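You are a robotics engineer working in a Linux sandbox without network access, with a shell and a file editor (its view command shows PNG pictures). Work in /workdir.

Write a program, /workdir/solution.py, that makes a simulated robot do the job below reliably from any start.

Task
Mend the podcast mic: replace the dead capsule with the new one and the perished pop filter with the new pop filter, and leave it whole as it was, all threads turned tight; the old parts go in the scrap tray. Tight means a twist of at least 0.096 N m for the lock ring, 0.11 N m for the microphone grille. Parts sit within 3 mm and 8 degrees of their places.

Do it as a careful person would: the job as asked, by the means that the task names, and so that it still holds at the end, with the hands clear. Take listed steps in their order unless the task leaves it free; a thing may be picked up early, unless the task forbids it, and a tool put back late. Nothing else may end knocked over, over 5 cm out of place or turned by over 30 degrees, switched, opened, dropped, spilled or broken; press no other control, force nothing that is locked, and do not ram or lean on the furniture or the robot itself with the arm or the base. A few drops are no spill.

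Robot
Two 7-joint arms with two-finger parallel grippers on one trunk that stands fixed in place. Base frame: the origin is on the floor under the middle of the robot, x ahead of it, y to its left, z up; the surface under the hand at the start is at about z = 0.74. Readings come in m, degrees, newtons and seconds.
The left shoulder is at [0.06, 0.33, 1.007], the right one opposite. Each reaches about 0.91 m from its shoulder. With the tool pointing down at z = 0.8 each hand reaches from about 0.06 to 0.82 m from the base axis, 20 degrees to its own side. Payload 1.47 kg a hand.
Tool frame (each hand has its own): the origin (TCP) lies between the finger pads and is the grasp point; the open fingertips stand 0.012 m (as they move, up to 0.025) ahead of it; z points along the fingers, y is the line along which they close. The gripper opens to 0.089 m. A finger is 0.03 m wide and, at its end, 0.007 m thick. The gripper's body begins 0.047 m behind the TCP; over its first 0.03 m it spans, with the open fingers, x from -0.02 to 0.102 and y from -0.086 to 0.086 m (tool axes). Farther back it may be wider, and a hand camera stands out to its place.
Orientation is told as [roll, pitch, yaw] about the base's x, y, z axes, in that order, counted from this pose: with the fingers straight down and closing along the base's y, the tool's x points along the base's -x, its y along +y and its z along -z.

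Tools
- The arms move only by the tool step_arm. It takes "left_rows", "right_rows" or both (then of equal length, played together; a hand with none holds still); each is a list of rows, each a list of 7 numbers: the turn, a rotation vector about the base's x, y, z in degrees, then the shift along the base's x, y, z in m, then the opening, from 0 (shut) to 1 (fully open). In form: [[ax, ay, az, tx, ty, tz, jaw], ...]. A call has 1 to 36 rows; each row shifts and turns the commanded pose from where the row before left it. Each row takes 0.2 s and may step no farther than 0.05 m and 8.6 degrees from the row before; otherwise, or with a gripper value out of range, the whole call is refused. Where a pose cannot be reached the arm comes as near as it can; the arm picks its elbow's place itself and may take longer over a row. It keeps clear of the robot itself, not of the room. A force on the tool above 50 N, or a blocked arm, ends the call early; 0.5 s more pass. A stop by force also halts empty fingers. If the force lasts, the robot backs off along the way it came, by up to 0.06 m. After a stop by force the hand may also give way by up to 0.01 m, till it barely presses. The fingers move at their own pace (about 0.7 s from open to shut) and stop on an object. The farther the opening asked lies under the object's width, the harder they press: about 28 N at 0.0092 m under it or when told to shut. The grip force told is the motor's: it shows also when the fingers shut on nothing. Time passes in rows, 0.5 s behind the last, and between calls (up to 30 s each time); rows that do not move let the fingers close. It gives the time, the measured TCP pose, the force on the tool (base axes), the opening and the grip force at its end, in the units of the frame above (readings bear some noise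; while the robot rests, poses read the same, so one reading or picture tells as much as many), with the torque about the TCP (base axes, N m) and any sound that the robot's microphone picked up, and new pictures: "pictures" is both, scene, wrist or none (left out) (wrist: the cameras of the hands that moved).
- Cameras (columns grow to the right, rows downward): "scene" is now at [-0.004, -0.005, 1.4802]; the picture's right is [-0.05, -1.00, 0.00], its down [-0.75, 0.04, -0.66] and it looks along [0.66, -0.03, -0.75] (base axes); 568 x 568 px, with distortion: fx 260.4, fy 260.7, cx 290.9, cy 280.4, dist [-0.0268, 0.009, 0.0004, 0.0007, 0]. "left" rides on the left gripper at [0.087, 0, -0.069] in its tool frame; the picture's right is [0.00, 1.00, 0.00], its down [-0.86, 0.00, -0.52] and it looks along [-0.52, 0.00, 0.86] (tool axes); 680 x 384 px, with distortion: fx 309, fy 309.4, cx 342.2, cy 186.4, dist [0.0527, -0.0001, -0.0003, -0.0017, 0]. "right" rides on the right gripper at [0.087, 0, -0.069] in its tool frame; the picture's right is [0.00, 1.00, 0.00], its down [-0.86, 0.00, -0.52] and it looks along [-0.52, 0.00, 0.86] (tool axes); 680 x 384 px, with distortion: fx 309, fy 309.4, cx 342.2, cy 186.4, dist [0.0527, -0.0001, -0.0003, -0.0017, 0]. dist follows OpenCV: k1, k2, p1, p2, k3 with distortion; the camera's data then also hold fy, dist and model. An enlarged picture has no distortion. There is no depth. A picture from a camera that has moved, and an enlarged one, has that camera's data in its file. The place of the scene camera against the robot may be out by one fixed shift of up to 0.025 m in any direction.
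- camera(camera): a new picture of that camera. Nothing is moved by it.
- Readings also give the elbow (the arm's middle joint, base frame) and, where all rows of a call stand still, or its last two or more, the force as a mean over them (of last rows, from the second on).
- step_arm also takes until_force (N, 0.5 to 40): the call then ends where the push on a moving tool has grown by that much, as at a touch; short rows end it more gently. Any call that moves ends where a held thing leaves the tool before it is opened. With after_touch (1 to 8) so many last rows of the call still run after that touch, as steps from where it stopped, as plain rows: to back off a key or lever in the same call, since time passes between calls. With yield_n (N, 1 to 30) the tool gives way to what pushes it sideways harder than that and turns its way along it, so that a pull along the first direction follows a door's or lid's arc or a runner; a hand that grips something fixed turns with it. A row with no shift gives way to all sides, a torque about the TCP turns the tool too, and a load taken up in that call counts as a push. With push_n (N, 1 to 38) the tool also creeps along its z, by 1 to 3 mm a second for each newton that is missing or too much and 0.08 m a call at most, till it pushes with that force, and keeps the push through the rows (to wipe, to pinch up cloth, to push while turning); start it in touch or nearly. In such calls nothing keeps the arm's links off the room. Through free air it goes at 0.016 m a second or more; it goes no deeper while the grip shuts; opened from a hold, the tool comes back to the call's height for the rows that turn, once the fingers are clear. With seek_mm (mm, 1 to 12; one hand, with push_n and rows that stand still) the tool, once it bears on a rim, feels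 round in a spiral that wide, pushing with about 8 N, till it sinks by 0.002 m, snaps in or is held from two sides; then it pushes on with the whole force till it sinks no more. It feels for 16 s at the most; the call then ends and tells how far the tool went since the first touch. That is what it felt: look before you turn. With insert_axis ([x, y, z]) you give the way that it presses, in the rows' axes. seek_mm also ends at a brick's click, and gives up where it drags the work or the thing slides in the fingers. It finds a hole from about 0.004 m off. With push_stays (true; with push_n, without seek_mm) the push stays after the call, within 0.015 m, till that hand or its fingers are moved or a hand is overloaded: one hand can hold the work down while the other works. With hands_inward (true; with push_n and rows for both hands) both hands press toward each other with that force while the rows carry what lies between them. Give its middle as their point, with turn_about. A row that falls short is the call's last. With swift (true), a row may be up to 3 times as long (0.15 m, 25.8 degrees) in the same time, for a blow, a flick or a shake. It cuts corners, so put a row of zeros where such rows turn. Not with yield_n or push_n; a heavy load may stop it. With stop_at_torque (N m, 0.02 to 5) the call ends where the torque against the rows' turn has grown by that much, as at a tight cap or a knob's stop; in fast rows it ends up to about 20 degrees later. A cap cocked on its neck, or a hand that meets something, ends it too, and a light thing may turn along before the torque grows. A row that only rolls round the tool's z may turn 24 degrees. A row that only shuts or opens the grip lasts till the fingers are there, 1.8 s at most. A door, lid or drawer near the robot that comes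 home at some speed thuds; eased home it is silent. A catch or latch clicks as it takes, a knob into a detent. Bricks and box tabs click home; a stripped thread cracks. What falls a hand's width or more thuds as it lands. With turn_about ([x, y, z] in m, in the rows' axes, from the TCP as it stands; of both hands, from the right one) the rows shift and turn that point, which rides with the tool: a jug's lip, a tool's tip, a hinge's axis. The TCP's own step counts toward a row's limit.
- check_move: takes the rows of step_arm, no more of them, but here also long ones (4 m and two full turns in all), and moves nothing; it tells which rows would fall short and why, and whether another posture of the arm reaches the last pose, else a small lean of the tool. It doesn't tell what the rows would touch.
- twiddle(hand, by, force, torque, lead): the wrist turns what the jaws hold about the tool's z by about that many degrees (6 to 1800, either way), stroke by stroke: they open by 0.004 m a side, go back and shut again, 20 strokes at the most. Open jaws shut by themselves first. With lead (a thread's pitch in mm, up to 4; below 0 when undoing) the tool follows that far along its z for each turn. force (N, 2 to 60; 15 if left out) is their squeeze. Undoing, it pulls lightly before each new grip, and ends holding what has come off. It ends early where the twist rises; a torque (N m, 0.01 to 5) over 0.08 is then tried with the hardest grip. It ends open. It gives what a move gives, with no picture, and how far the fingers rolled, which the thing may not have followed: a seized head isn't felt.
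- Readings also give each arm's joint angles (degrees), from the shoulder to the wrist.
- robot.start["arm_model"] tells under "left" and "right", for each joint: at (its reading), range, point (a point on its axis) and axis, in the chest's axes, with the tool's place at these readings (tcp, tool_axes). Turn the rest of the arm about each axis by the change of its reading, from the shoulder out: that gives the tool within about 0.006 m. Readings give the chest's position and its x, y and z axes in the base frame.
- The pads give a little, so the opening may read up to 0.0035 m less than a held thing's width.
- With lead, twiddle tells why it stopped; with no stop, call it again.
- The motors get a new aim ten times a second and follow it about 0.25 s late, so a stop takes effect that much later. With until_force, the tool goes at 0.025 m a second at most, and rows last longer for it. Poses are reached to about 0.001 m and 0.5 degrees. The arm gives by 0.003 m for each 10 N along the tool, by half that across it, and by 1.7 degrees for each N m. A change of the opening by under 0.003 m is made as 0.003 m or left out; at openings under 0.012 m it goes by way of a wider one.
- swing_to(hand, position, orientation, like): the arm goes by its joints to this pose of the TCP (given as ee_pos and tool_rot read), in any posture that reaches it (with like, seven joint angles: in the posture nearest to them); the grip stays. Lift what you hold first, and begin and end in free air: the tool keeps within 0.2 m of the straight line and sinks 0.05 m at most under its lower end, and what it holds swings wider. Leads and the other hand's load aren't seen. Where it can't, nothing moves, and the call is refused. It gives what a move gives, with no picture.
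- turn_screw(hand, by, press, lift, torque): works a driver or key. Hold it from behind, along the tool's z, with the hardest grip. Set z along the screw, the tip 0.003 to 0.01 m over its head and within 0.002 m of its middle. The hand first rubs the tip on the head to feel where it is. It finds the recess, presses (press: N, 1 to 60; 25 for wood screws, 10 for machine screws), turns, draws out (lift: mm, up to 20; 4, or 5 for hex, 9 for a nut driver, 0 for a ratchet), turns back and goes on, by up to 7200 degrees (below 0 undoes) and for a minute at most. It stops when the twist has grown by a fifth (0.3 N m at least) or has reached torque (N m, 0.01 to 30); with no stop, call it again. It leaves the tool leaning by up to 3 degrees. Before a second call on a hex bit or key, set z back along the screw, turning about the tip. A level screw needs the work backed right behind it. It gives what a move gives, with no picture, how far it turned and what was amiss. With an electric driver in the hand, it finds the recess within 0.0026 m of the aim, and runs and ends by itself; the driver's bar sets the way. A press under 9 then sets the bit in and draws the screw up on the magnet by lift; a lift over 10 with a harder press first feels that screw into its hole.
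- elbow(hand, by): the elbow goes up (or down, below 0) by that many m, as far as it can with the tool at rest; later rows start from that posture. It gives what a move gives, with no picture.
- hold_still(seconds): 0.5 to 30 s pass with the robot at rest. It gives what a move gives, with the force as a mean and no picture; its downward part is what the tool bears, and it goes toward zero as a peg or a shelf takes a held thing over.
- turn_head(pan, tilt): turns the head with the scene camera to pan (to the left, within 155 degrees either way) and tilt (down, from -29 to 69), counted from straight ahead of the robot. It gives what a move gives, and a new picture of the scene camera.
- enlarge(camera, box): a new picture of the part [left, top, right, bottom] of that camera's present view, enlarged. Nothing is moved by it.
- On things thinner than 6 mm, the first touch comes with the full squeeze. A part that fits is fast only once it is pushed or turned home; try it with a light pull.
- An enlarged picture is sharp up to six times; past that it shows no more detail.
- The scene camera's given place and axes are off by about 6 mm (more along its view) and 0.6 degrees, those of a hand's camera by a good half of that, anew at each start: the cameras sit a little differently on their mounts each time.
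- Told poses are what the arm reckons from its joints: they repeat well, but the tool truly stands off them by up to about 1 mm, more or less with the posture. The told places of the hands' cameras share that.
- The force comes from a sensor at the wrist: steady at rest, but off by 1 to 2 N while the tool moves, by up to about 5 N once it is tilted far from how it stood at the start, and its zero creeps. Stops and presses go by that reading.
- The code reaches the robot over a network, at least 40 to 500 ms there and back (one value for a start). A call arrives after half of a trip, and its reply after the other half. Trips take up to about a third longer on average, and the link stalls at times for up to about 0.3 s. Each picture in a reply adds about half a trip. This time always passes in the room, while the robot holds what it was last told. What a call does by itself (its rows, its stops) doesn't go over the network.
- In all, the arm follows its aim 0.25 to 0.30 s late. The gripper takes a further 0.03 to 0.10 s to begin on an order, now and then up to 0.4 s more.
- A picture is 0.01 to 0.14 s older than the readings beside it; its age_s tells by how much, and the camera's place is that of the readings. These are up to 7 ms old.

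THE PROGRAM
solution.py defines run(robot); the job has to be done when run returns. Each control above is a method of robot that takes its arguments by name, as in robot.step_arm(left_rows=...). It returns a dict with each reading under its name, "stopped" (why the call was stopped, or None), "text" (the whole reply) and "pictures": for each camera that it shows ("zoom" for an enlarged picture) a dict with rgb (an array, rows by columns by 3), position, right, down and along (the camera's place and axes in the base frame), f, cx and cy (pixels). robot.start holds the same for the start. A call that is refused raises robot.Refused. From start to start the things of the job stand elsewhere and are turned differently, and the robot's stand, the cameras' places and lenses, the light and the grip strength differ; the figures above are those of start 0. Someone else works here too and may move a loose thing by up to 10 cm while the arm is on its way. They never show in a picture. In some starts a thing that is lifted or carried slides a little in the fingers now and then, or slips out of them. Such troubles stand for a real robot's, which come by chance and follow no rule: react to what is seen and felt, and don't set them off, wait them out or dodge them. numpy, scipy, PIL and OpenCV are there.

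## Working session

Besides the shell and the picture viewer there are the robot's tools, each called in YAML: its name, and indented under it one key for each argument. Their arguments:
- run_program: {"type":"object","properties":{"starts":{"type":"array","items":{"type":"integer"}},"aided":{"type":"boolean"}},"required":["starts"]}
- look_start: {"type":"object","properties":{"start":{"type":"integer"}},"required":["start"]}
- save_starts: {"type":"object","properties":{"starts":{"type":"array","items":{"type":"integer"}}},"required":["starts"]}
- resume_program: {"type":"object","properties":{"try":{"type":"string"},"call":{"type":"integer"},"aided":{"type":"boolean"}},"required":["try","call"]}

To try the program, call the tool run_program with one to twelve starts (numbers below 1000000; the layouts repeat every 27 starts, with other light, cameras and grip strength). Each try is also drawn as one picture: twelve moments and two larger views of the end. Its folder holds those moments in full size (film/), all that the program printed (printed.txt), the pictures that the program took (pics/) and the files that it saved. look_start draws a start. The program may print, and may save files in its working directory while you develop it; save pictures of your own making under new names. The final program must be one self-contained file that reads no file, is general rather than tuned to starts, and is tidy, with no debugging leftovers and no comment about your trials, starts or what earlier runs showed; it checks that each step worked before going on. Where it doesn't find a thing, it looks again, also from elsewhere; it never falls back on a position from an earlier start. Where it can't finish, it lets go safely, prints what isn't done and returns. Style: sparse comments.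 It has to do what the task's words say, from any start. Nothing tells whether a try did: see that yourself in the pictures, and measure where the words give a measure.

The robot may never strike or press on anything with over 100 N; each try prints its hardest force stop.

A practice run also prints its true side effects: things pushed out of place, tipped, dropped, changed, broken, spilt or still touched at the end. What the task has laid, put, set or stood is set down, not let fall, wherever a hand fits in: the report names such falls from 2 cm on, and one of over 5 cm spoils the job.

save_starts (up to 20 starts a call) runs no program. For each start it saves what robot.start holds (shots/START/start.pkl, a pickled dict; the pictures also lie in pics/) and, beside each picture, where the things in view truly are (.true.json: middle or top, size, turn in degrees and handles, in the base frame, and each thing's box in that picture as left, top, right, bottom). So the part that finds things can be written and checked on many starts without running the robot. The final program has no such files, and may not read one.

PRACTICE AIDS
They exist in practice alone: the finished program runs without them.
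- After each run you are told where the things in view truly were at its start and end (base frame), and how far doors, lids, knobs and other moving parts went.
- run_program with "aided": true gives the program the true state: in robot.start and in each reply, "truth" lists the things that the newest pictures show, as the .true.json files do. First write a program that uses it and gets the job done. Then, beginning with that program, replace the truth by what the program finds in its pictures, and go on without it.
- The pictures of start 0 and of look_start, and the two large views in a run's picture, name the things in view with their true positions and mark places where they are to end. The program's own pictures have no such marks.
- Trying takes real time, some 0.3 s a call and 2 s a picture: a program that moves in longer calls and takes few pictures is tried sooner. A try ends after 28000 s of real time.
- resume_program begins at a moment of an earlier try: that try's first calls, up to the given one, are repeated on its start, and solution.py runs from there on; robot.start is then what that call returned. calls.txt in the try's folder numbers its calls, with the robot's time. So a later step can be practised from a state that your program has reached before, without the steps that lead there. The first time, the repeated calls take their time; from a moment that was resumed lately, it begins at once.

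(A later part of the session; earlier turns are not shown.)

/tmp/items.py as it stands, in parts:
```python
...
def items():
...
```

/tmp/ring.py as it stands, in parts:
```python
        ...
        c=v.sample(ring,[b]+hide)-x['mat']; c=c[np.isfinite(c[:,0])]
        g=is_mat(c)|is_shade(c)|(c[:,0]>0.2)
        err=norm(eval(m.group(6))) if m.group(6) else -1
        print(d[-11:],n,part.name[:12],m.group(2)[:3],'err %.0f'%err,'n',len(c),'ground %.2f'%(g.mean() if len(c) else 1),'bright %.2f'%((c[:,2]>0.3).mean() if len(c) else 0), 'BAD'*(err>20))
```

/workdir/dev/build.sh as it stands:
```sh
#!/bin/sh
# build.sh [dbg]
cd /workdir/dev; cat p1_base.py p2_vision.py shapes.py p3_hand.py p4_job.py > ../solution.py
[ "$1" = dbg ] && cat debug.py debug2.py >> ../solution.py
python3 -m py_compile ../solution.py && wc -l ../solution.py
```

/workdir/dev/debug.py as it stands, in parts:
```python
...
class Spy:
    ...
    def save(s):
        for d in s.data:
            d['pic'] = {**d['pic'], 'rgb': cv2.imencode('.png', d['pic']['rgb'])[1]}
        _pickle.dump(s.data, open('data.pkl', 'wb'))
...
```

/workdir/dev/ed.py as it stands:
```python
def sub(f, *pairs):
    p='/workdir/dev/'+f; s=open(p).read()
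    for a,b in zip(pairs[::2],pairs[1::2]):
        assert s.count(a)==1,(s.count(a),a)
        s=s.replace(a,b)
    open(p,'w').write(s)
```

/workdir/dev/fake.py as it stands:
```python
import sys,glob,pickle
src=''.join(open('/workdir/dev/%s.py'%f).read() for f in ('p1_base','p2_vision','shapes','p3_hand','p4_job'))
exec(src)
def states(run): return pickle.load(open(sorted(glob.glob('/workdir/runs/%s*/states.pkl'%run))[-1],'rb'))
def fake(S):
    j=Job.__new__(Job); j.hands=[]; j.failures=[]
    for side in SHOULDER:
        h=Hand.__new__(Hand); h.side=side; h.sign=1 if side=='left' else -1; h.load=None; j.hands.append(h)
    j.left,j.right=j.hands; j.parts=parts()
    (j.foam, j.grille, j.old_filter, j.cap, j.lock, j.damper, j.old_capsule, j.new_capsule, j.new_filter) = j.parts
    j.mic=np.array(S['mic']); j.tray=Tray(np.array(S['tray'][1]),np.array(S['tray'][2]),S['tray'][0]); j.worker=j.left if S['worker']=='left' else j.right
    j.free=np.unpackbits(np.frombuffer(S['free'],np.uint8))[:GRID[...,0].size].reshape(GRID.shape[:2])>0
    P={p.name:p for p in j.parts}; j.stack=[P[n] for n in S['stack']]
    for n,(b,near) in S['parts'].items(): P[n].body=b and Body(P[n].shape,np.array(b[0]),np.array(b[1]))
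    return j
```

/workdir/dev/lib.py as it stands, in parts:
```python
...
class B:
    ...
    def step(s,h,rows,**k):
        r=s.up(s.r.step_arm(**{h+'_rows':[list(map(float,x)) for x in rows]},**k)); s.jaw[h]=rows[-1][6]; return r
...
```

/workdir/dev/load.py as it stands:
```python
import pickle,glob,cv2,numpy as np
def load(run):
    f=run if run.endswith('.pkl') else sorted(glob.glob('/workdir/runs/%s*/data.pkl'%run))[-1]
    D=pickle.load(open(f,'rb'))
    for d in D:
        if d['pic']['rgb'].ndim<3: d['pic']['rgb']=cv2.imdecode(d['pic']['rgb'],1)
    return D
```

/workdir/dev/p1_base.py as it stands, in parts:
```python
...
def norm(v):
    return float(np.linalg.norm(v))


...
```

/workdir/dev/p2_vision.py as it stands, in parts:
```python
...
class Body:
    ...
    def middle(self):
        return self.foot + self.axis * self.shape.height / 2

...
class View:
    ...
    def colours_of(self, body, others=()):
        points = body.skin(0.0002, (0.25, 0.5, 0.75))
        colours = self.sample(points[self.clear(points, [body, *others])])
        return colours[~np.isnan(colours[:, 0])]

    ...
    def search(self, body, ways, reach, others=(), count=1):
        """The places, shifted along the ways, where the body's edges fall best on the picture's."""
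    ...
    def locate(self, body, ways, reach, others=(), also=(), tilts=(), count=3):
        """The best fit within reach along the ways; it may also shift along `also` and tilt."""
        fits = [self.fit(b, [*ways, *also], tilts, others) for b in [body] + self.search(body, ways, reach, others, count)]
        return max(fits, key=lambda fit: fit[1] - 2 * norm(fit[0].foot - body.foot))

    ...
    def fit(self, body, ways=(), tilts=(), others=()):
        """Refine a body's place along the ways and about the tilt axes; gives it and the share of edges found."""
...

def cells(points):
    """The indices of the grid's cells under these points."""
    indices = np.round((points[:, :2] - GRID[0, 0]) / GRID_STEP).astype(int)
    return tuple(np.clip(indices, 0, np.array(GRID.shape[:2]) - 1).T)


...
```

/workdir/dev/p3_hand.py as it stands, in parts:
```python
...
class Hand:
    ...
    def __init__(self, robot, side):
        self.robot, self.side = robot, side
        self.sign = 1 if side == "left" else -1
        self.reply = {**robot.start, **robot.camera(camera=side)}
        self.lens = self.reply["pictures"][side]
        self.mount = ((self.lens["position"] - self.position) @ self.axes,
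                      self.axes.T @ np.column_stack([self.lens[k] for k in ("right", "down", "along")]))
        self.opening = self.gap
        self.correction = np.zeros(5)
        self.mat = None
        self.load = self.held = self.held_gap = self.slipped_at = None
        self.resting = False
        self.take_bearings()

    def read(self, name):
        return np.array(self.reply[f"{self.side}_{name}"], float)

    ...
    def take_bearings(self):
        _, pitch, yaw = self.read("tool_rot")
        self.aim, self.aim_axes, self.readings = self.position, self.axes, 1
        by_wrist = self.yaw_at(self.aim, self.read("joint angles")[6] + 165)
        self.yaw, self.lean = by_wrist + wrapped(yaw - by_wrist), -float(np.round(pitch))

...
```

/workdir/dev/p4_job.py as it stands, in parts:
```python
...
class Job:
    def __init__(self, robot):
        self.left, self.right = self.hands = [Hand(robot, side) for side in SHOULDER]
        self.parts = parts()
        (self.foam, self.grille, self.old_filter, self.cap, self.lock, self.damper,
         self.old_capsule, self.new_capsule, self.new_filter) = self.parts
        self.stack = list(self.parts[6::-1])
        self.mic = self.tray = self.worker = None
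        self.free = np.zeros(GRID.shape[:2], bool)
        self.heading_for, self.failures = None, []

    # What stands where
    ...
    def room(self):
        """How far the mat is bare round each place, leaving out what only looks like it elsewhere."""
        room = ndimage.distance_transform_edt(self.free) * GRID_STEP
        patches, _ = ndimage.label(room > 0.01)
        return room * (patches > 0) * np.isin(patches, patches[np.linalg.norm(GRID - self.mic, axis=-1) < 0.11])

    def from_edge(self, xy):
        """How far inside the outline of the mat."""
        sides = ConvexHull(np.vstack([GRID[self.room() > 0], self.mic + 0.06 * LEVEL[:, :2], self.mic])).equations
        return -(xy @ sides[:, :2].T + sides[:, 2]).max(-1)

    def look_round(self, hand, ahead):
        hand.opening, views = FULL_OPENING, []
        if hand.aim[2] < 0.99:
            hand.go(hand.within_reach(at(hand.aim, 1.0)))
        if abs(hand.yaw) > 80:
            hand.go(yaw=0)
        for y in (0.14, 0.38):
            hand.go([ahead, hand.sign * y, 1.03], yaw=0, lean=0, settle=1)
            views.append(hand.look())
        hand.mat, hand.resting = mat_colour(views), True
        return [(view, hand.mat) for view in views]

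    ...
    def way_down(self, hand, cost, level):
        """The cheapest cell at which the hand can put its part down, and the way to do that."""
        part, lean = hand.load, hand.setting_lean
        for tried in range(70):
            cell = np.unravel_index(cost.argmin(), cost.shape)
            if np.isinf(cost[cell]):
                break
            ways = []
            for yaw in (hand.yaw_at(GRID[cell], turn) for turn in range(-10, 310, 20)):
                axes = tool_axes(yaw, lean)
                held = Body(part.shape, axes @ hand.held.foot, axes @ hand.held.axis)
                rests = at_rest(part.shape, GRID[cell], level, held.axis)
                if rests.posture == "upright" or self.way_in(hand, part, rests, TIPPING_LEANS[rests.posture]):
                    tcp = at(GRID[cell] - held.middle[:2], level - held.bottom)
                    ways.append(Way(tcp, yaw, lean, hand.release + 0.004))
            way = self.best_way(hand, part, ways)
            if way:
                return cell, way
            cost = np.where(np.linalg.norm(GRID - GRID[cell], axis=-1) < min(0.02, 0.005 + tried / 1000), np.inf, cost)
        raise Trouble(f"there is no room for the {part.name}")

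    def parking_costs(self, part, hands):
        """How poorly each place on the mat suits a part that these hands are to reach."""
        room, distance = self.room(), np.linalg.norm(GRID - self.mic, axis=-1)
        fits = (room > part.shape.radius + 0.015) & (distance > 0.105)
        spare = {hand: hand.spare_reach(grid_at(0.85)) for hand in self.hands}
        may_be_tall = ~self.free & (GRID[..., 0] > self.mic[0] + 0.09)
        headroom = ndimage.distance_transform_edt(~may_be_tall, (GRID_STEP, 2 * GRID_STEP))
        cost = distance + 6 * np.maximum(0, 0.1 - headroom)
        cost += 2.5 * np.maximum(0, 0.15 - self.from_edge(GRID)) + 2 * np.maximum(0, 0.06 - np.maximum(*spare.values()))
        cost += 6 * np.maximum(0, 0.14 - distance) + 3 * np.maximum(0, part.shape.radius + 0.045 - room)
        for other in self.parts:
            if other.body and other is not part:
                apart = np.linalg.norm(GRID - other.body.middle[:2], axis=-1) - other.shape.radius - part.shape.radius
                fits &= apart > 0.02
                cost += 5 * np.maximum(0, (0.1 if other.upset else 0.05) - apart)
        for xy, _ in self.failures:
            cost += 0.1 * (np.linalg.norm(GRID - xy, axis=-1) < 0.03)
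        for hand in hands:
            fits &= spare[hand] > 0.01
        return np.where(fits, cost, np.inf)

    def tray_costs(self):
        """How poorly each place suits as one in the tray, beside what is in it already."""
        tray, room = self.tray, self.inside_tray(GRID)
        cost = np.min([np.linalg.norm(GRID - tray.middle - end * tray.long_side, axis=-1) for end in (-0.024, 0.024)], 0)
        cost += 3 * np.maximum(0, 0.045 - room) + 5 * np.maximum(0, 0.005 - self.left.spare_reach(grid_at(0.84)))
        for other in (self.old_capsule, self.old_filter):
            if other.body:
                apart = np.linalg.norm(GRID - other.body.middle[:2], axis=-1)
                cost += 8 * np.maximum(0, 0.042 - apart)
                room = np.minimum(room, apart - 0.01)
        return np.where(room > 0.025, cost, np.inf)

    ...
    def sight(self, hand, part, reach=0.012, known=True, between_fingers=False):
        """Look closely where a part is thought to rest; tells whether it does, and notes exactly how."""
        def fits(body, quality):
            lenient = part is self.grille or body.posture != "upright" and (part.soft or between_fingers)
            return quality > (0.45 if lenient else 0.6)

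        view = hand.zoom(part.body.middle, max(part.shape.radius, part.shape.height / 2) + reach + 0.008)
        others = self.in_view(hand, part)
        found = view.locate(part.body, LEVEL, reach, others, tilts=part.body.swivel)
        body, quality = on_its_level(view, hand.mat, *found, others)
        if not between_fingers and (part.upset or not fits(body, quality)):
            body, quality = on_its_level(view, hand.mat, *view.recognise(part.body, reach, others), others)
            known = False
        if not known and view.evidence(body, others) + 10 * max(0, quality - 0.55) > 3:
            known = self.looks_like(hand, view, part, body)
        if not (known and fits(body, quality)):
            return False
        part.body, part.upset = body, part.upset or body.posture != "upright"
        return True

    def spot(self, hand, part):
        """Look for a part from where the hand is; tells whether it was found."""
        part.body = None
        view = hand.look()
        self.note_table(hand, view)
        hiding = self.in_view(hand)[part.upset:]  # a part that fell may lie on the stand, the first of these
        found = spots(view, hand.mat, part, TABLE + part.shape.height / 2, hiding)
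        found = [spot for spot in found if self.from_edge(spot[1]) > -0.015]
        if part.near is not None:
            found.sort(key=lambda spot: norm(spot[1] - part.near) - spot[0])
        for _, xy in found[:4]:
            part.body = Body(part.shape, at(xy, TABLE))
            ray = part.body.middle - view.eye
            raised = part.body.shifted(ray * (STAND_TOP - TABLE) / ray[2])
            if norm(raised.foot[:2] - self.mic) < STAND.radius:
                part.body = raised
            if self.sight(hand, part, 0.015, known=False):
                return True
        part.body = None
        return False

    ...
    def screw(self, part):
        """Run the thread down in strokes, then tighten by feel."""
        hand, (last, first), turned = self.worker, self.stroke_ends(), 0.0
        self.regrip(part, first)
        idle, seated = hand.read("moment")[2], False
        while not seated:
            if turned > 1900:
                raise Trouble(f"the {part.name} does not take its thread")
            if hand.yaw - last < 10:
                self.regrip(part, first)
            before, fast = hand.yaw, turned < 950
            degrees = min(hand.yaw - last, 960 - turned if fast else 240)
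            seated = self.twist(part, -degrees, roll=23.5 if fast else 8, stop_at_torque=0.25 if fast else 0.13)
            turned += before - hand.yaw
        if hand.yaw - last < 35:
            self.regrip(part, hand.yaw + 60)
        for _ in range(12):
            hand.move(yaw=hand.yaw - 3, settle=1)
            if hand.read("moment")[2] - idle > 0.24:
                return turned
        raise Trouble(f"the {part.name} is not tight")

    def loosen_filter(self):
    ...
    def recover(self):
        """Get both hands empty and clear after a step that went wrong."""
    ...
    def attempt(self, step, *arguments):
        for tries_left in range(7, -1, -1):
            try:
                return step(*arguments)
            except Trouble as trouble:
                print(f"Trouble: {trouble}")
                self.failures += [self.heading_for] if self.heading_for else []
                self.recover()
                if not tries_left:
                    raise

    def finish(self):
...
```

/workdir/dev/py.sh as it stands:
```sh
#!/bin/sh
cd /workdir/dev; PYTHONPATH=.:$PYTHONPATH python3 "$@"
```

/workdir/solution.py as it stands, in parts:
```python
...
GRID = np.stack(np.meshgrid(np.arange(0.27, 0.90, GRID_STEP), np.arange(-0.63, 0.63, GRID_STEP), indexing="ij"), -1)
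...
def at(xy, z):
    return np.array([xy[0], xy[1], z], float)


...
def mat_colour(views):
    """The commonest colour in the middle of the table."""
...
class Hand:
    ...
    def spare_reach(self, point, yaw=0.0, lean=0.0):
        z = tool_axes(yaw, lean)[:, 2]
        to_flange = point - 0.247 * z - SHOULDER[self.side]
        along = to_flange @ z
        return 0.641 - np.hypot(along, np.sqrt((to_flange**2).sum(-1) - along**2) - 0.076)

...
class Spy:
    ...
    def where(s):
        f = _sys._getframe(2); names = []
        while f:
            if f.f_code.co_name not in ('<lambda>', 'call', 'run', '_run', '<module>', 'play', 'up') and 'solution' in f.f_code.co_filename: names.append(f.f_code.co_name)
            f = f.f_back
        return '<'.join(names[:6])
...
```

```bash
cd /workdir/dev; sed -i 's/g=is_mat(c)|is_shade(c)|(c\[:,0\]>0.2)/g=is_mat(c)\&(c[:,2]<0.3)|is_shade(c)|(c[:,0]>0.2)/' /tmp/ring.py; ./py.sh /tmp/ring.py 067 065 064 063 062 061 060 059 > /tmp/ring.txt; grep BAD /tmp/ring.txt; echo; grep -v BAD /tmp/ring.txt | awk '{for(i=1;i<=NF;i++) if($i=="ground" && $(i+1)<0.95) print}'; wc -l /tmp/ring.txt
```

```text
067_start19 116 resonator ca lyi err 72 n 0 ground 1.00 bright 0.00 BAD
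067_start19 133 resonator ca lyi err 72 n 0 ground 1.00 bright 0.00 BAD
067_start19 162 resonator ca lyi err 310 n 27 ground 0.19 bright 0.81 BAD
067_start19 175 resonator ca lyi err 303 n 28 ground 0.25 bright 0.54 BAD
067_start19 186 resonator ca lyi err 292 n 34 ground 0.41 bright 0.50 BAD
067_start19 199 resonator ca lyi err 304 n 30 ground 0.10 bright 0.87 BAD
067_start19 209 resonator ca lyi err 293 n 33 ground 0.42 bright 0.58 BAD
067_start19 222 resonator ca lyi err 312 n 31 ground 0.03 bright 0.97 BAD
067_start19 240 resonator ca lyi err 294 n 31 ground 0.55 bright 0.42 BAD
067_start19 246 resonator ca lyi err 304 n 37 ground 0.54 bright 0.41 BAD
067_start19 253 resonator ca lyi err 306 n 43 ground 0.37 bright 0.53 BAD
067_start19 259 resonator ca lyi err 309 n 42 ground 0.33 bright 0.57 BAD
067_start19 283 resonator ca lyi err 312 n 24 ground 0.21 bright 0.79 BAD
/065_start1 122 resonator ca lyi err 112 n 41 ground 0.63 bright 0.00 BAD

067_start19 23 damping ring upr err 1 n 42 ground 0.50 bright 0.50 
067_start19 102 resonator ca lyi err 1 n 14 ground 0.00 bright 1.00 
067_start19 107 resonator ca upr err 8 n 20 ground 0.65 bright 0.35 
067_start19 124 resonator ca upr err 8 n 19 ground 0.79 bright 0.21 
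067_start19 315 lock ring lyi err 2 n 38 ground 0.68 bright 0.32 
067_start19 322 lock ring lyi err 1 n 32 ground 0.75 bright 0.09 
067_start19 343 lock ring lyi err 1 n 32 ground 0.94 bright 0.06 
067_start19 364 lock ring upr err 1 n 31 ground 0.55 bright 0.45 
067_start19 411 new pop filt fli err 0 n 35 ground 0.46 bright 0.54 
067_start19 440 new pop filt lyi err 1 n 32 ground 0.56 bright 0.44 
067_start19 452 new pop filt lyi err 1 n 32 ground 0.62 bright 0.38 
067_start19 455 new pop filt lyi err 0 n 32 ground 0.56 bright 0.44 
067_start19 467 new pop filt lyi err 1 n 30 ground 0.43 bright 0.57 
067_start19 474 new pop filt lyi err 1 n 32 ground 0.22 bright 0.78 
067_start19 496 new pop filt upr err 0 n 32 ground 0.59 bright 0.41 
067_start19 501 new pop filt upr err 1 n 32 ground 0.88 bright 0.12 
062_start15 12 new capsule upr err 4 n 17 ground 0.53 bright 0.00 
061_start15 12 new capsule upr err 4 n 17 ground 0.53 bright 0.00 
143 /tmp/ring.txt
```

```bash
cd /workdir/dev; ./py.sh - <<'E'
s=open('/tmp/ring.py').read()
s=s.replace("        err=norm","        own=np.median(v.colours_of(b,hide)-x['mat'],0); dd=np.linalg.norm((c-own)[:,:3]*[4,4,1],axis=1); g=np.array([np.median(dd) if len(dd) else -1]); sp=np.percentile(c[:,2],90)-np.percentile(c[:,2],10) if len(c) else -1\n        err=norm").replace("'BAD'*","'spread %.2f'%sp,np.round(np.median(c,0)[:3],2) if len(c) else '','BAD'*")
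open('/tmp/ring2.py','w').write(s)
E
./py.sh /tmp/ring2.py 067 065 064 063 062 > /tmp/ring.txt; grep BAD /tmp/ring.txt; echo; grep -v BAD /tmp/ring.txt | awk '{for(i=1;i<=NF;i++) if($i=="ground" && $(i+1)<0.7) print}'; wc -l /tmp/ring.txt
```

```text
067_start19 116 resonator ca lyi err 72 n 0 ground 1.00 bright 0.00 spread -1.00  BAD
067_start19 133 resonator ca lyi err 72 n 0 ground 1.00 bright 0.00 spread -1.00  BAD
067_start19 162 resonator ca lyi err 310 n 27 ground 0.40 bright 0.81 spread 0.68 [0.01 0.   0.49] BAD
067_start19 175 resonator ca lyi err 303 n 28 ground 0.16 bright 0.54 spread 0.61 [ 0.11 -0.01  0.31] BAD
067_start19 186 resonator ca lyi err 292 n 34 ground 0.54 bright 0.50 spread 1.00 [0.09 0.01 0.34] BAD
067_start19 199 resonator ca lyi err 304 n 30 ground 0.56 bright 0.87 spread 0.72 [ 0.01 -0.01  0.39] BAD
067_start19 209 resonator ca lyi err 293 n 33 ground 0.51 bright 0.58 spread 0.96 [0.09 0.01 0.43] BAD
067_start19 222 resonator ca lyi err 312 n 31 ground 0.47 bright 0.97 spread 0.52 [ 0.01 -0.01  0.4 ] BAD
067_start19 240 resonator ca lyi err 294 n 31 ground 0.31 bright 0.42 spread 0.06 [ 0.01 -0.02  0.3 ] BAD
067_start19 246 resonator ca lyi err 304 n 37 ground 0.48 bright 0.41 spread 0.78 [ 0.03 -0.01  0.2 ] BAD
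067_start19 253 resonator ca lyi err 306 n 43 ground 0.38 bright 0.53 spread 0.91 [ 0.1  -0.    0.36] BAD
067_start19 259 resonator ca lyi err 309 n 42 ground 0.27 bright 0.57 spread 0.94 [ 0.1  -0.    0.37] BAD
067_start19 283 resonator ca lyi err 312 n 24 ground 0.43 bright 0.79 spread 0.36 [ 0.01 -0.01  0.33] BAD
/065_start1 122 resonator ca lyi err 112 n 41 ground 0.55 bright 0.00 spread 1.09 [ 0.02 -0.   -0.65] BAD

067_start19 62 resonator ca upr err 8 n 20 ground 0.59 bright 0.00 spread 0.73 [ 0.01 -0.    0.13] 
067_start19 102 resonator ca lyi err 1 n 14 ground 0.44 bright 1.00 spread 0.23 [0.   0.   0.51] 
067_start19 107 resonator ca upr err 8 n 20 ground 0.60 bright 0.35 spread 0.54 [0.01 0.   0.22] 
067_start19 124 resonator ca upr err 8 n 19 ground 0.60 bright 0.21 spread 0.53 [ 0.   -0.    0.21] 
067_start19 315 lock ring lyi err 2 n 38 ground 0.31 bright 0.32 spread 0.46 [0.   0.   0.17] 
067_start19 322 lock ring lyi err 1 n 32 ground 0.36 bright 0.09 spread 0.59 [ 0.02  0.02 -0.15] 
067_start19 336 lock ring lyi err 1 n 33 ground 0.42 bright 0.00 spread 0.37 [-0.01  0.01  0.19] 
067_start19 343 lock ring lyi err 1 n 32 ground 0.42 bright 0.06 spread 0.42 [-0.    0.01  0.07] 
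067_start19 364 lock ring upr err 1 n 31 ground 0.46 bright 0.45 spread 0.94 [-0.    0.01  0.28] 
067_start19 369 lock ring upr err 1 n 30 ground 0.38 bright 0.03 spread 0.82 [-0.    0.01 -0.  ] 
/065_start1 356 resonator ca upr err 1 n 32 ground 0.60 bright 0.00 spread 0.19 [0.   0.01 0.11] 
/065_start1 363 resonator ca upr err 1 n 36 ground 0.48 bright 0.00 spread 0.17 [ 0.  -0.  -0.3] 
/065_start9 506 resonator ca upr err 1 n 33 ground 0.50 bright 0.00 spread 0.23 [ 0.01 -0.01 -0.37] 
/065_start9 527 resonator ca upr err 1 n 39 ground 0.55 bright 0.00 spread 0.77 [ 0.    0.01 -0.27] 
/065_start9 530 resonator ca upr err 1 n 36 ground 0.56 bright 0.00 spread 0.90 [ 0.01  0.   -0.36] 
122 /tmp/ring.txt
numpy/_core/fromnumeric.py:3860: RuntimeWarning: Mean of empty slice.
  return _methods._mean(a, axis=axis, dtype=dtype,
numpy/_core/_methods.py:136: RuntimeWarning: invalid value encountered in divide
  ret = um.true_divide(
```

```bash
cd /workdir; ls shots | head -30 | tr '\n' ' '; dev/py.sh - <<'E'
import json,glob,numpy as np
for s in range(20):
    T={}
    for f in glob.glob(f'/workdir/shots/{s}/**/*.true.json',recursive=True):
        d=json.load(open(f)); 
        for t in (d['things'] if isinstance(d,dict) else d): T[t['name']]=t
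    if s==0: print(list(T))
    if 'podcast mic' not in T: continue
    m=np.array(T['podcast mic']['centre'])
    print(s,m[:2],{k[:10]:np.round(np.array(v.get('centre',[0,0,0]))[:2]-m[:2],2).tolist() for k,v in T.items() if k not in('podcast mic','foam windshield','microphone grille','scrap')})
E
```

```text
0 1 10 11 12 13 14 15 16 17 18 19 2 3 4 5 6 7 8 9 ['podcast mic', 'new capsule', 'new pop filter', 'foam windshield', 'microphone grille', 'scrap', 'scrap tray']
0 [ 0.661 -0.014] {'new capsul': [-0.11, -0.18], 'new pop fi': [-0.07, -0.24], 'scrap tray': [0.01, 0.19]}
1 [0.619 0.098] {'new capsul': [-0.03, -0.19], 'new pop fi': [-0.08, -0.31], 'spares boa': [-0.06, -0.33], 'scrap tray': [-0.09, 0.24]}
2 [0.642 0.101] {'new capsul': [0.0, -0.2], 'new pop fi': [0.08, -0.23], 'scrap tray': [-0.01, 0.26]}
3 [0.612 0.037] {'new capsul': [-0.12, -0.31], 'new pop fi': [-0.05, -0.29], 'scrap tray': [-0.13, 0.21], 'spares boa': [-0.05, -0.31], 'microphone': [0.23, -0.13]}
4 [0.617 0.027] {'new capsul': [-0.05, -0.28], 'new pop fi': [0.04, -0.21], 'scrap tray': [-0.0, 0.27], 'spares boa': [-0.02, -0.31]}
5 [0.494 0.044] {'new capsul': [0.0, -0.38], 'new pop fi': [0.07, -0.29], 'spares boa': [0.05, -0.36], 'scrap tray': [0.03, 0.23], 'microphone': [0.34, -0.14]}
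6 [0.637 0.098] {'new capsul': [0.12, -0.12], 'new pop fi': [0.13, -0.26], 'spares boa': [0.09, -0.29], 'scrap tray': [0.03, 0.26]}
7 [ 0.55  -0.037] {'new capsul': [-0.01, -0.35], 'new pop fi': [0.08, -0.28], 'scrap tray': [0.01, 0.25], 'spares boa': [0.06, -0.31]}
8 [ 0.652 -0.097] {'new capsul': [0.06, -0.24], 'new pop fi': [-0.01, -0.34]}
9 [ 0.574 -0.108] {'new capsul': [0.12, -0.15], 'new pop fi': [0.08, -0.24], 'spares boa': [0.07, -0.28], 'scrap tray': [0.08, 0.3]}
10 [0.602 0.061] {'new capsul': [0.12, -0.21], 'new pop fi': [0.02, -0.38], 'scrap tray': [0.04, 0.26], 'spares boa': [0.06, -0.33]}
11 [0.591 0.016] {'new capsul': [0.02, -0.23], 'new pop fi': [-0.04, -0.24], 'scrap tray': [0.05, 0.24]}
12 [ 0.48  -0.022] {'new capsul': [0.1, -0.25], 'new pop fi': [0.13, -0.18], 'spares boa': [0.1, -0.28], 'scrap tray': [0.08, 0.3]}
13 [ 0.585 -0.075] {'new capsul': [0.15, -0.18], 'new pop fi': [0.04, -0.17]}
14 [0.658 0.016] {'new capsul': [-0.03, -0.28], 'new pop fi': [-0.11, -0.46], 'scrap tray': [-0.02, 0.2], 'spares boa': [-0.08, -0.4]}
15 [0.643 0.018] {'new capsul': [0.15, -0.19], 'new pop fi': [0.1, -0.22]}
16 [ 0.525 -0.063] {'new capsul': [0.0, -0.22], 'new pop fi': [-0.04, -0.34], 'scrap tray': [0.02, 0.29], 'spares boa': [0.01, -0.32]}
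17 [ 0.675 -0.074] {'new capsul': [-0.09, -0.32], 'new pop fi': [-0.08, -0.23], 'spares boa': [-0.03, -0.3], 'scrap tray': [0.04, 0.24]}
18 [ 0.567 -0.109] {'new capsul': [0.05, -0.12], 'new pop fi': [0.06, -0.26], 'scrap tray': [-0.03, 0.26], 'spares boa': [0.04, -0.29]}
19 [0.566 0.013] {'new capsul': [0.04, -0.27], 'new pop fi': [-0.01, -0.37], 'scrap tray': [-0.02, 0.26]}
```

```bash
cd /workdir/dev; cat ed.py; mkdir -p bak4; cp p*.py shapes.py bak4/; cat > /tmp/e.py <<'E'
from ed import sub
sub('p4_job.py',
'''        self.heading_for, self.failures = None, []
''','''        self.heading_for, self.failures, self.setbacks = None, [], 0
''',
'''    def look_round(self, hand, ahead):
''','''    def may_hold_part(self, xy):
        """Whether the place is on the mat, and not out at its back where the leaflet stands."""
        out_back = xy[0] > self.mic[0] + 0.2 and all(hand.spare_reach(at(xy, 0.78)) < 0 for hand in self.hands)
        return self.from_edge(xy) > -0.015 and not out_back

    def look_round(self, hand, ahead):
''',
'''            lenient = part is self.grille or body.posture != "upright" and (part.soft or between_fingers)
            return quality > (0.45 if lenient else 0.6)

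''','''            lenient = part is self.grille or body.posture != "upright" and (part.soft or between_fingers)
            return quality > (0.45 if lenient or askew else 0.6) and norm(body.middle[:2] - self.mic) > 0.025

        askew = part.upset and self.setbacks > 2  # propped on something, it matches no posture of rest well
''',
'''10 * max(0, quality - 0.55) > 3:''','''10 * max(0, quality - 0.55) > (1.2 if askew else 3):''',
'''if self.from_edge(spot[1]) > -0.015]''','''if self.may_hold_part(spot[1])]''',
'''        for tries_left in range(7, -1, -1):
            try:
                return step(*arguments)
            except Trouble as trouble:
                print(f"Trouble: {trouble}")
                self.failures += [self.heading_for] if self.heading_for else []
                self.recover()
                if not tries_left:
                    raise
''','''        self.setbacks = 0
        while True:
            try:
                return step(*arguments)
            except Trouble as trouble:
                print(f"Trouble: {trouble}")
                self.failures += [self.heading_for] if self.heading_for else []
                self.setbacks += 1
                self.recover()
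                if self.setbacks == 8:
                    raise
''',
'''            cost = np.where(np.linalg.norm(GRID - GRID[cell], axis=-1) < min(0.02, 0.005 + tried / 1000), np.inf, cost)
''','''            cost = np.where(away_from(GRID[cell]) < min(0.02, 0.005 + tried / 1000), np.inf, cost)
''',
'''patches[np.linalg.norm(GRID - self.mic, axis=-1) < 0.11]''','''patches[away_from(self.mic) < 0.11]''',
'''self.room(), np.linalg.norm(GRID - self.mic, axis=-1)''','''self.room(), away_from(self.mic)''',
'''np.linalg.norm(GRID - other.body.middle[:2], axis=-1) - other''','''away_from(other.body.middle) - other''',
'''(np.linalg.norm(GRID - xy, axis=-1) < 0.03)''','''(away_from(xy) < 0.03)''',
'''np.min([np.linalg.norm(GRID - tray.middle - end * tray.long_side, axis=-1) for end in (-0.024, 0.024)], 0)''',
'''np.min([away_from(tray.middle + end * tray.long_side) for end in (-0.024, 0.024)], 0)''',
'''apart = np.linalg.norm(GRID - other.body.middle[:2], axis=-1)
''','''apart = away_from(other.body.middle)
''')
sub('p2_vision.py',
'''def cells(points):
''','''def away_from(point):
    """How far each cell of the grid lies from a point."""
    return np.linalg.norm(GRID - point[:2], axis=-1)


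def cells(points):
''',
'''        fits = [self.fit(b, [*ways, *also], tilts, others) for b in [body] + self.search(body, ways, reach, others, count)]
''','''        guesses = [body] + self.search(body, ways, reach, others, count)
        fits = [self.fit(guess, [*ways, *also], tilts, others) for guess in guesses]
''')
E
./py.sh /tmp/e.py && ./build.sh && awk 'length>120{print FILENAME": "FNR": "length}' ../solution.py; python3 -m pyflakes ../solution.py 2>&1 | head
```

```text
def sub(f, *pairs):
    p='/workdir/dev/'+f; s=open(p).read()
    for a,b in zip(pairs[::2],pairs[1::2]):
        assert s.count(a)==1,(s.count(a),a)
        s=s.replace(a,b)
    open(p,'w').write(s)
1512 ../solution.py
python3.13: No module named pyflakes
```

```bash
cd /workdir/dev; cat > /tmp/e.py <<'E'
from ed import sub
sub('p3_hand.py','''        self.resting = False
        self.take_bearings()''','''        self.resting = True
        self.take_bearings()''')
sub('p4_job.py','''> 0.24:
                return turned
''','''> 0.24:
                return
''',
'''        hand.mat, hand.resting = mat_colour(views), True
''','''        hand.mat, hand.resting = mat_colour(views), True
''')
E
./py.sh /tmp/e.py && ./build.sh && cp ../solution.py final_a.py; ./py.sh - <<'E'
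import ast,re
s=open('/workdir/solution.py').read()
names=set()
for n in ast.walk(ast.parse(s)):
    if isinstance(n,(ast.FunctionDef,ast.ClassDef)): names.add(n.name)
for n in ast.parse(s).body:
    if isinstance(n,ast.Assign):
        for t in ast.walk(n.targets[0]):
            if isinstance(t,ast.Name): names.add(t.id)
print([n for n in names if len(re.findall(r'\b%s\b'%n,s))<2])
E
```

```text
1512 ../solution.py
['run', '__post_init__']
```

run_program:
  starts: [20,21,22,23]

```text
start 20: the program ran to its end; ended at 778 s after 437 calls; force stops 0; side effects: none; picture: runs/068_start20/film.png
truly, at the start (base frame, m): podcast mic middle [0.537, 0.05, 0.795], turned -75.0 degrees; new capsule middle [0.66, -0.14, 0.765], turned -12.0 degrees; new pop filter middle [0.576, -0.214, 0.755], turned -79.0 degrees; foam windshield middle [0.537, 0.05, 0.875], turned -75.0 degrees; microphone grille middle [0.537, 0.05, 0.86], turned -75.0 degrees; scrap top [0.69, 0.321, 0.744], turned -77.0 degrees; scrap tray middle [0.69, 0.321, 0.752], turned -77.0 degrees
truly, at the end (base frame, m): podcast mic middle [0.537, 0.051, 0.795], turned -75.0 degrees; foam windshield middle [0.538, 0.051, 0.875], turned -118.0 degrees; microphone grille middle [0.537, 0.051, 0.86], turned 65.0 degrees; dead capsule middle [0.701, 0.294, 0.763], turned -79.0 degrees; perished pop filter middle [0.687, 0.345, 0.753], turned -8.0 degrees; scrap top [0.69, 0.321, 0.744], turned -77.0 degrees; spares board middle [0.642, -0.243, 0.745], turned -79.0 degrees; scrap tray middle [0.69, 0.321, 0.752], turned -77.0 degrees
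Trouble: the new capsule does not sit right
The mic is mended.

start 21: the program ran to its end; ended at 686 s after 413 calls; force stops 0; side effects: none; picture: runs/068_start21/film.png
truly, at the start (base frame, m): podcast mic middle [0.641, -0.061, 0.795], turned -100.0 degrees; new capsule middle [0.636, -0.291, 0.765], turned 31.0 degrees; new pop filter middle [0.715, -0.257, 0.755], turned 147.0 degrees; foam windshield middle [0.641, -0.061, 0.875], turned -100.0 degrees; microphone grille middle [0.641, -0.061, 0.86], turned -100.0 degrees; scrap top [0.58, 0.219, 0.744], turned -59.0 degrees; spares board middle [0.677, -0.334, 0.745], turned -89.0 degrees; scrap tray middle [0.58, 0.219, 0.752], turned -59.0 degrees
truly, at the end (base frame, m): podcast mic middle [0.641, -0.061, 0.795], turned -100.0 degrees; damping ring middle [0.641, -0.061, 0.857], turned 162.0 degrees; foam windshield middle [0.641, -0.061, 0.875], turned -98.0 degrees; microphone grille middle [0.641, -0.061, 0.86], turned 32.0 degrees; dead capsule middle [0.565, 0.237, 0.763], turned -65.0 degrees; perished pop filter middle [0.595, 0.198, 0.753], turned 17.0 degrees; scrap top [0.581, 0.219, 0.744], turned -59.0 degrees; scrap tray middle [0.581, 0.219, 0.752], turned -59.0 degrees; spares board middle [0.677, -0.334, 0.745], turned -89.0 degrees; red tour t-shirt middle [0.65, 0.651, 0.781], its own corners (two of the hem, then the upper outer ends) [[0.514, 0.695, 0.742], [0.65, 0.669, 0.741], [0.564, 0.574, 0.743], [0.58, 0.729, 0.741]], the middle of its top edge [0.789, 0.642, 0.749], 13% lying open
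The mic is mended.

start 22: the program ran to its end; ended at 731 s after 416 calls; force stops 0; side effects: none; picture: runs/068_start22/film.png
truly, at the start (base frame, m): podcast mic middle [0.606, 0.06, 0.795], turned -68.0 degrees; new capsule middle [0.605, -0.259, 0.765], turned -28.0 degrees; new pop filter middle [0.522, -0.331, 0.755], turned 49.0 degrees; foam windshield middle [0.606, 0.06, 0.875], turned -68.0 degrees; microphone grille middle [0.606, 0.06, 0.86], turned -68.0 degrees; scrap top [0.558, 0.274, 0.744], turned -66.0 degrees; scrap tray middle [0.558, 0.274, 0.752], turned -66.0 degrees; spares board middle [0.58, -0.311, 0.745], turned -92.0 degrees
truly, at the end (base frame, m): podcast mic middle [0.605, 0.06, 0.795], turned -69.0 degrees; resonator cap middle [0.606, 0.061, 0.872], turned -69.0 degrees; new pop filter middle [0.606, 0.061, 0.874], turned 74.0 degrees; foam windshield middle [0.606, 0.061, 0.875], turned -62.0 degrees; lock ring middle [0.605, 0.06, 0.855], turned 123.0 degrees; microphone grille middle [0.605, 0.06, 0.86], turned 123.0 degrees; dead capsule middle [0.568, 0.253, 0.763], turned 39.0 degrees; perished pop filter middle [0.557, 0.298, 0.753], turned 25.0 degrees; scrap top [0.559, 0.274, 0.744], turned -66.0 degrees; scrap tray middle [0.559, 0.274, 0.752], turned -66.0 degrees; spares board middle [0.582, -0.309, 0.745], turned -92.0 degrees; red tour t-shirt middle [0.55, 0.701, 0.781], its own corners (two of the hem, then the upper outer ends) [[0.414, 0.745, 0.742], [0.55, 0.719, 0.741], [0.464, 0.624, 0.743], [0.48, 0.78, 0.741]], the middle of its top edge [0.689, 0.692, 0.749], 13% lying open
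Trouble: the new pop filter slipped out of the fingers
The mic is mended.

start 23: the program ran to its end; ended at 620 s after 356 calls; force stops 0; side effects: none; picture: runs/068_start23/film.png
truly, at the start (base frame, m): podcast mic middle [0.652, 0.078, 0.795], turned -46.0 degrees; new capsule middle [0.636, -0.26, 0.765], turned 6.0 degrees; new pop filter middle [0.72, -0.149, 0.755], turned -121.0 degrees; foam windshield middle [0.652, 0.078, 0.875], turned -46.0 degrees; microphone grille middle [0.652, 0.078, 0.86], turned -46.0 degrees; scrap top [0.658, 0.362, 0.744], turned -104.0 degrees
truly, at the end (base frame, m): podcast mic middle [0.652, 0.078, 0.795], turned -46.0 degrees; new capsule middle [0.562, -0.201, 0.753], turned -7.0 degrees; damping ring middle [0.747, 0.278, 0.744], turned -18.0 degrees; resonator cap middle [0.557, 0.183, 0.745], turned -33.0 degrees; new pop filter middle [0.72, -0.149, 0.755], turned -121.0 degrees; foam windshield middle [0.642, 0.225, 0.768], turned -2.0 degrees; lock ring middle [0.555, -0.021, 0.75], turned 133.0 degrees; microphone grille middle [0.738, 0.192, 0.773], turned 170.0 degrees; dead capsule middle [0.651, 0.341, 0.763], turned 28.0 degrees; perished pop filter middle [0.66, 0.389, 0.753], turned 30.0 degrees; scrap top [0.658, 0.362, 0.744], turned -104.0 degrees; scrap tray middle [0.658, 0.362, 0.752], turned -104.0 degrees; spares board middle [0.683, -0.211, 0.745], turned -94.0 degrees
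Trouble: the new capsule is not in view
Trouble: the new capsule is not in view
Trouble: the new capsule is not in view
Trouble: the new capsule is not in view
Trouble: the new capsule is not in view
Trouble: the new capsule is not in view
Trouble: the new capsule is not in view
Trouble: the new capsule is not in view
Not done: fit the new capsule; fit the damping ring; fit the lock ring; fit the resonator cap; fit the new pop filter; fit the grille; fit the foam windshield
```

View /workdir/runs/068_start23/film.png

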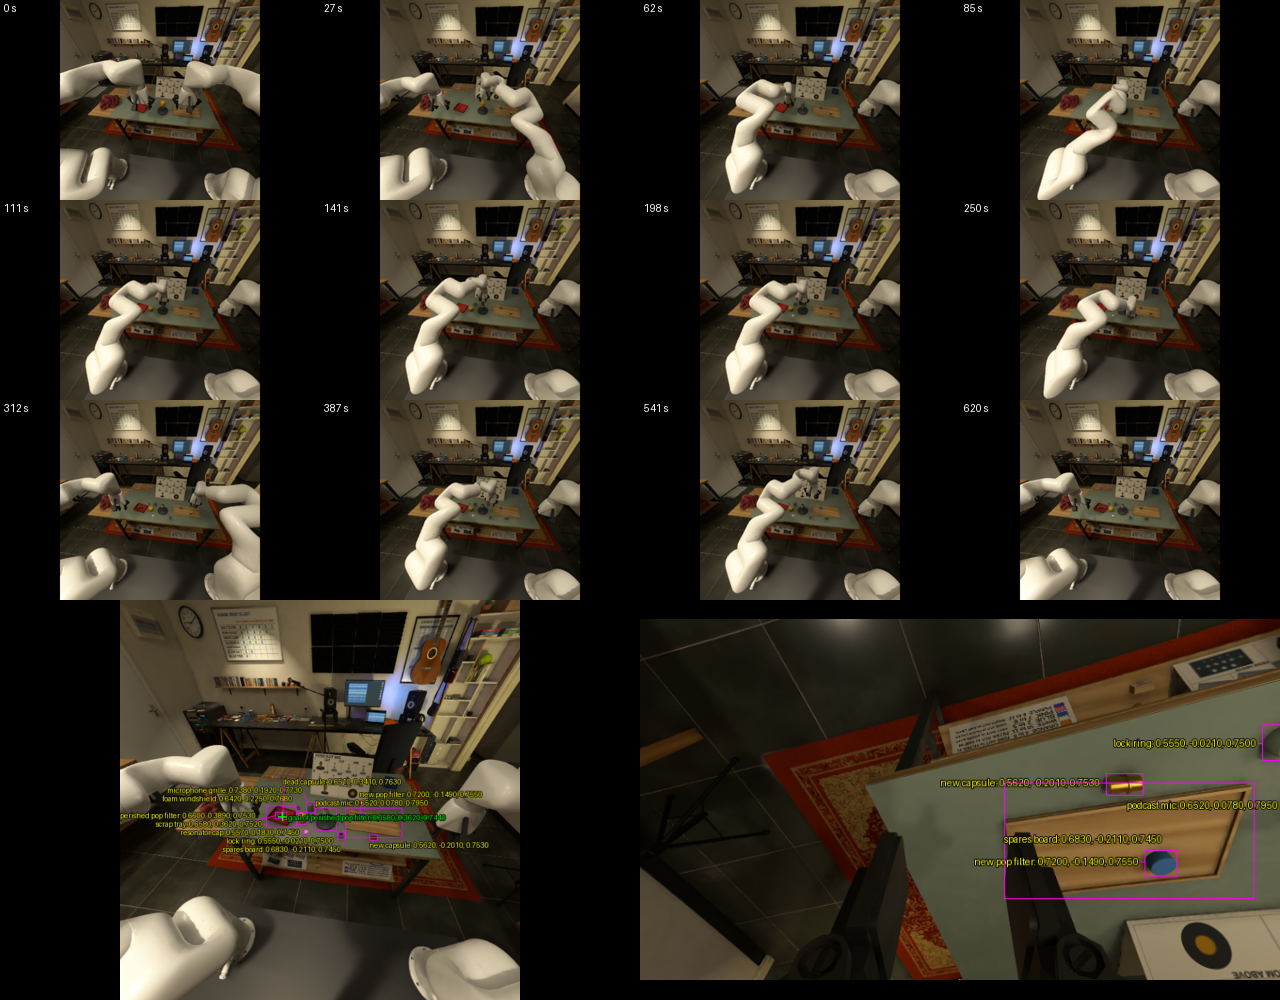

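```bash
cd /workdir/runs/068_start23; ls; ls pics | wc -l; ls pics | grep png | sed -n '60,110p' | tr '\n' ' '; sed -n '205,262p' calls.txt | cut -c1-150
```

```text
calls.txt
film
film.png
pics
printed.txt
solution.py
270
243_left.png 244_zoom.png 248_right.png 249_zoom.png 252_right.png 253_zoom.png 255_right.png 258_left.png 260_left.png 261_zoom.png 262_zoom.png 269_right.png 270_zoom.png 272_right.png 273_zoom.png 275_right.png 279_left.png 281_left.png 282_zoom.png 283_zoom.png 288_right.png 289_zoom.png 291_right.png 292_zoom.png 295_right.png 298_left.png 300_left.png 301_zoom.png 302_zoom.png 308_right.png 309_zoom.png 311_right.png 312_zoom.png 314_right.png 317_left.png 319_left.png 320_zoom.png 321_zoom.png 327_right.png 328_zoom.png 330_right.png 331_zoom.png 332_zoom.png 334_right.png 337_left.png 340_left.png 341_zoom.png 342_zoom.png 347_right.png 348_zoom.png 350_right.png 205 353.8 s camera
206 354.2 s enlarge
207 355.9 s step_arm
208 360.0 s step_arm
209 363.2 s step_arm
210 363.3 s camera
211 363.7 s enlarge
212 366.1 s step_arm
213 366.3 s camera
214 366.7 s enlarge
215 369.9 s step_arm
216 370.2 s camera
217 374.3 s step_arm
218 377.5 s step_arm
219 377.6 s camera
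220 381.1 s step_arm
221 381.3 s camera
222 381.7 s enlarge
223 382.6 s enlarge
224 384.2 s step_arm
225 386.8 s step_arm
226 391.4 s step_arm
227 392.6 s elbow
228 395.7 s step_arm
229 395.9 s camera
230 396.3 s enlarge
231 398.6 s step_arm
232 398.7 s camera
233 399.1 s enlarge
234 402.4 s step_arm
235 402.6 s camera
236 406.8 s step_arm
237 409.9 s step_arm
238 410.1 s camera
239 413.6 s step_arm
240 413.9 s camera
241 414.3 s enlarge
242 415.0 s enlarge
243 416.6 s step_arm
244 419.3 s step_arm
245 423.9 s step_arm
246 427.2 s step_arm
247 427.4 s camera
248 427.8 s enlarge
249 430.0 s step_arm
250 430.2 s camera
251 430.6 s enlarge
252 434.1 s step_arm
253 434.3 s camera
254 438.4 s step_arm
255 441.6 s step_arm
256 441.7 s camera
257 445.1 s step_arm
258 445.3 s camera
259 445.7 s enlarge
260 446.3 s enlarge
261 447.8 s step_arm
262 450.3 s step_arm
```

```bash
cd /workdir; cat dev/last.py; dev/py.sh - <<'E'
from PIL import Image, ImageDraw
import glob,os
fs=sorted(glob.glob('/workdir/runs/068_start23/pics/*.png'))
print([os.path.basename(f) for f in fs[:60]])
E
```

```text
import sys,glob
from PIL import Image,ImageDraw
run=sorted(glob.glob('/workdir/runs/%s*'%sys.argv[1]))[-1]
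pat=sys.argv[2]; n=int(sys.argv[3]); w=int(sys.argv[4]) if len(sys.argv)>4 else 520
cols=int(sys.argv[5]) if len(sys.argv)>5 else 3
fs=sorted(glob.glob(run+'/pics/*%s*.png'%pat),key=lambda f:int(f.split('/')[-1].split('_')[0]))[-n:]
ims=[Image.open(f).convert('RGB') for f in fs]
ims=[i.resize((w,int(i.height*w/i.width))) for i in ims]
h=max(i.height for i in ims)
W=Image.new('RGB',(w*min(cols,len(ims)),h*((len(ims)+cols-1)//cols)))
for k,(i,f) in enumerate(zip(ims,fs)):
    ImageDraw.Draw(i).text((4,4),f.split('/')[-1],fill=(255,255,0))
    W.paste(i,(w*(k%cols),h*(k//cols)))
W.save('/workdir/pics/a.png'); print(len(fs),W.size)
['000_left.png', '000_right.png', '000_scene.png', '001_left.png', '002_right.png', '004_left.png', '006_left.png', '009_right.png', '011_right.png', '012_right.png', '014_zoom.png', '015_right.png', '019_zoom.png', '021_zoom.png', '023_zoom.png', '030_zoom.png', '033_zoom.png', '035_zoom.png', '039_zoom.png', '047_zoom.png', '049_left.png', '050_zoom.png', '057_zoom.png', '061_zoom.png', '089_zoom.png', '093_left.png', '094_zoom.png', '100_zoom.png', '104_zoom.png', '113_zoom.png', '115_left.png', '117_zoom.png', '123_zoom.png', '126_zoom.png', '132_zoom.png', '134_left.png', '135_zoom.png', '141_zoom.png', '144_zoom.png', '169_zoom.png', '172_left.png', '173_zoom.png', '179_zoom.png', '182_zoom.png', '188_zoom.png', '190_left.png', '191_zoom.png', '197_zoom.png', '200_zoom.png', '205_zoom.png', '208_left.png', '209_zoom.png', '214_zoom.png', '220_zoom.png', '223_zoom.png', '228_right.png', '229_zoom.png', '235_zoom.png', '242_zoom.png', '243_left.png']
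```

```bash
cd /workdir; cat > dev/pp.py <<'E'
import sys,glob
from PIL import Image,ImageDraw
run=sorted(glob.glob('/workdir/runs/%s*'%sys.argv[1]))[-1]
want=[]
for a in sys.argv[2].split(','):
    lo,*hi=a.split('-'); want+=range(int(lo),int((hi or [lo])[0])+1)
cols=int(sys.argv[3]) if len(sys.argv)>3 else 3; w=int(sys.argv[4]) if len(sys.argv)>4 else 480
fs=[f for f in sorted(glob.glob(run+'/pics/*.png'),key=lambda f:int(f.split('/')[-1].split('_')[0])) if int(f.split('/')[-1].split('_')[0]) in want]
ims=[Image.open(f).convert('RGB').point(lambda v:min(255,int(v*1.4))) for f in fs]
ims=[i.resize((w,int(i.height*w/i.width))) for i in ims]
h=max(i.height for i in ims)
W=Image.new('RGB',(w*min(cols,len(ims)),h*((len(ims)+cols-1)//cols)))
for k,(i,f) in enumerate(zip(ims,fs)):
    ImageDraw.Draw(i).text((4,4),f.split('/')[-1],fill=(255,255,0))
    W.paste(i,(w*(k%cols),h*(k//cols)))
W.save('/workdir/pics/a.png'); print(len(fs),W.size)
E
dev/py.sh dev/pp.py 068_start23 12-15,228-262; cat runs/068_start23/pics/248_right.json; sed -n '1,20p;170,200p' runs/068_start23/calls.txt | tr '\n' ';'
```

```text
{"position": [0.4771, -0.1154, 1.0698], "right": [-0.167, 0.986, -0.0014], "down": [0.8427, 0.1435, 0.5189], "along": [0.5118, 0.0855, -0.8549], "f": 309.0, "cx": 342.2, "cy": 186.4, "fy": 309.4, "dist": [0.0527, -0.0001, -0.0003, -0.0017, 0], "model": "radial", "age_s": 0.112}1 0.1 s camera;2 0.4 s camera;3 2.2 s step_arm;4 2.4 s camera;5 4.9 s step_arm;6 5.2 s camera;7 7.2 s step_arm;8 7.4 s camera;9 10.0 s step_arm;10 10.2 s camera;11 11.2 s camera;12 11.8 s enlarge;13 12.8 s camera;14 14.1 s elbow;15 18.3 s step_arm;16 18.5 s enlarge;17 20.5 s step_arm;18 20.7 s enlarge;19 22.9 s step_arm;20 23.1 s enlarge;170 292.1 s step_arm;171 292.3 s enlarge;172 295.8 s step_arm;173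 296.1 s camera;174 296.4 s enlarge;175 298.0 s step_arm;176 302.2 s step_arm;177 303.4 s step_arm;178 304.9 s step_arm;179 305.1 s enlarge;180 307.0 s step_arm;181 309.9 s step_arm;182 312.5 s step_arm;183 314.0 s step_arm;184 314.2 s enlarge;185 316.0 s step_arm;186 318.9 s step_arm;187 319.1 s enlarge;188 321.4 s step_arm;189 322.7 s step_arm;190 324.6 s step_arm;191 326.7 s step_arm;192 326.9 s camera;193 327.3 s enlarge;194 328.9 s step_arm;195 333.4 s step_arm;196 334.5 s step_arm;197 336.1 s step_arm;198 336.2 s enlarge;199 338.0 s step_arm;200 341.3 s step_arm;
python3.13: can't open file '/workdir/dev/dev/pp.py': [Errno 2] No such file or directory
```

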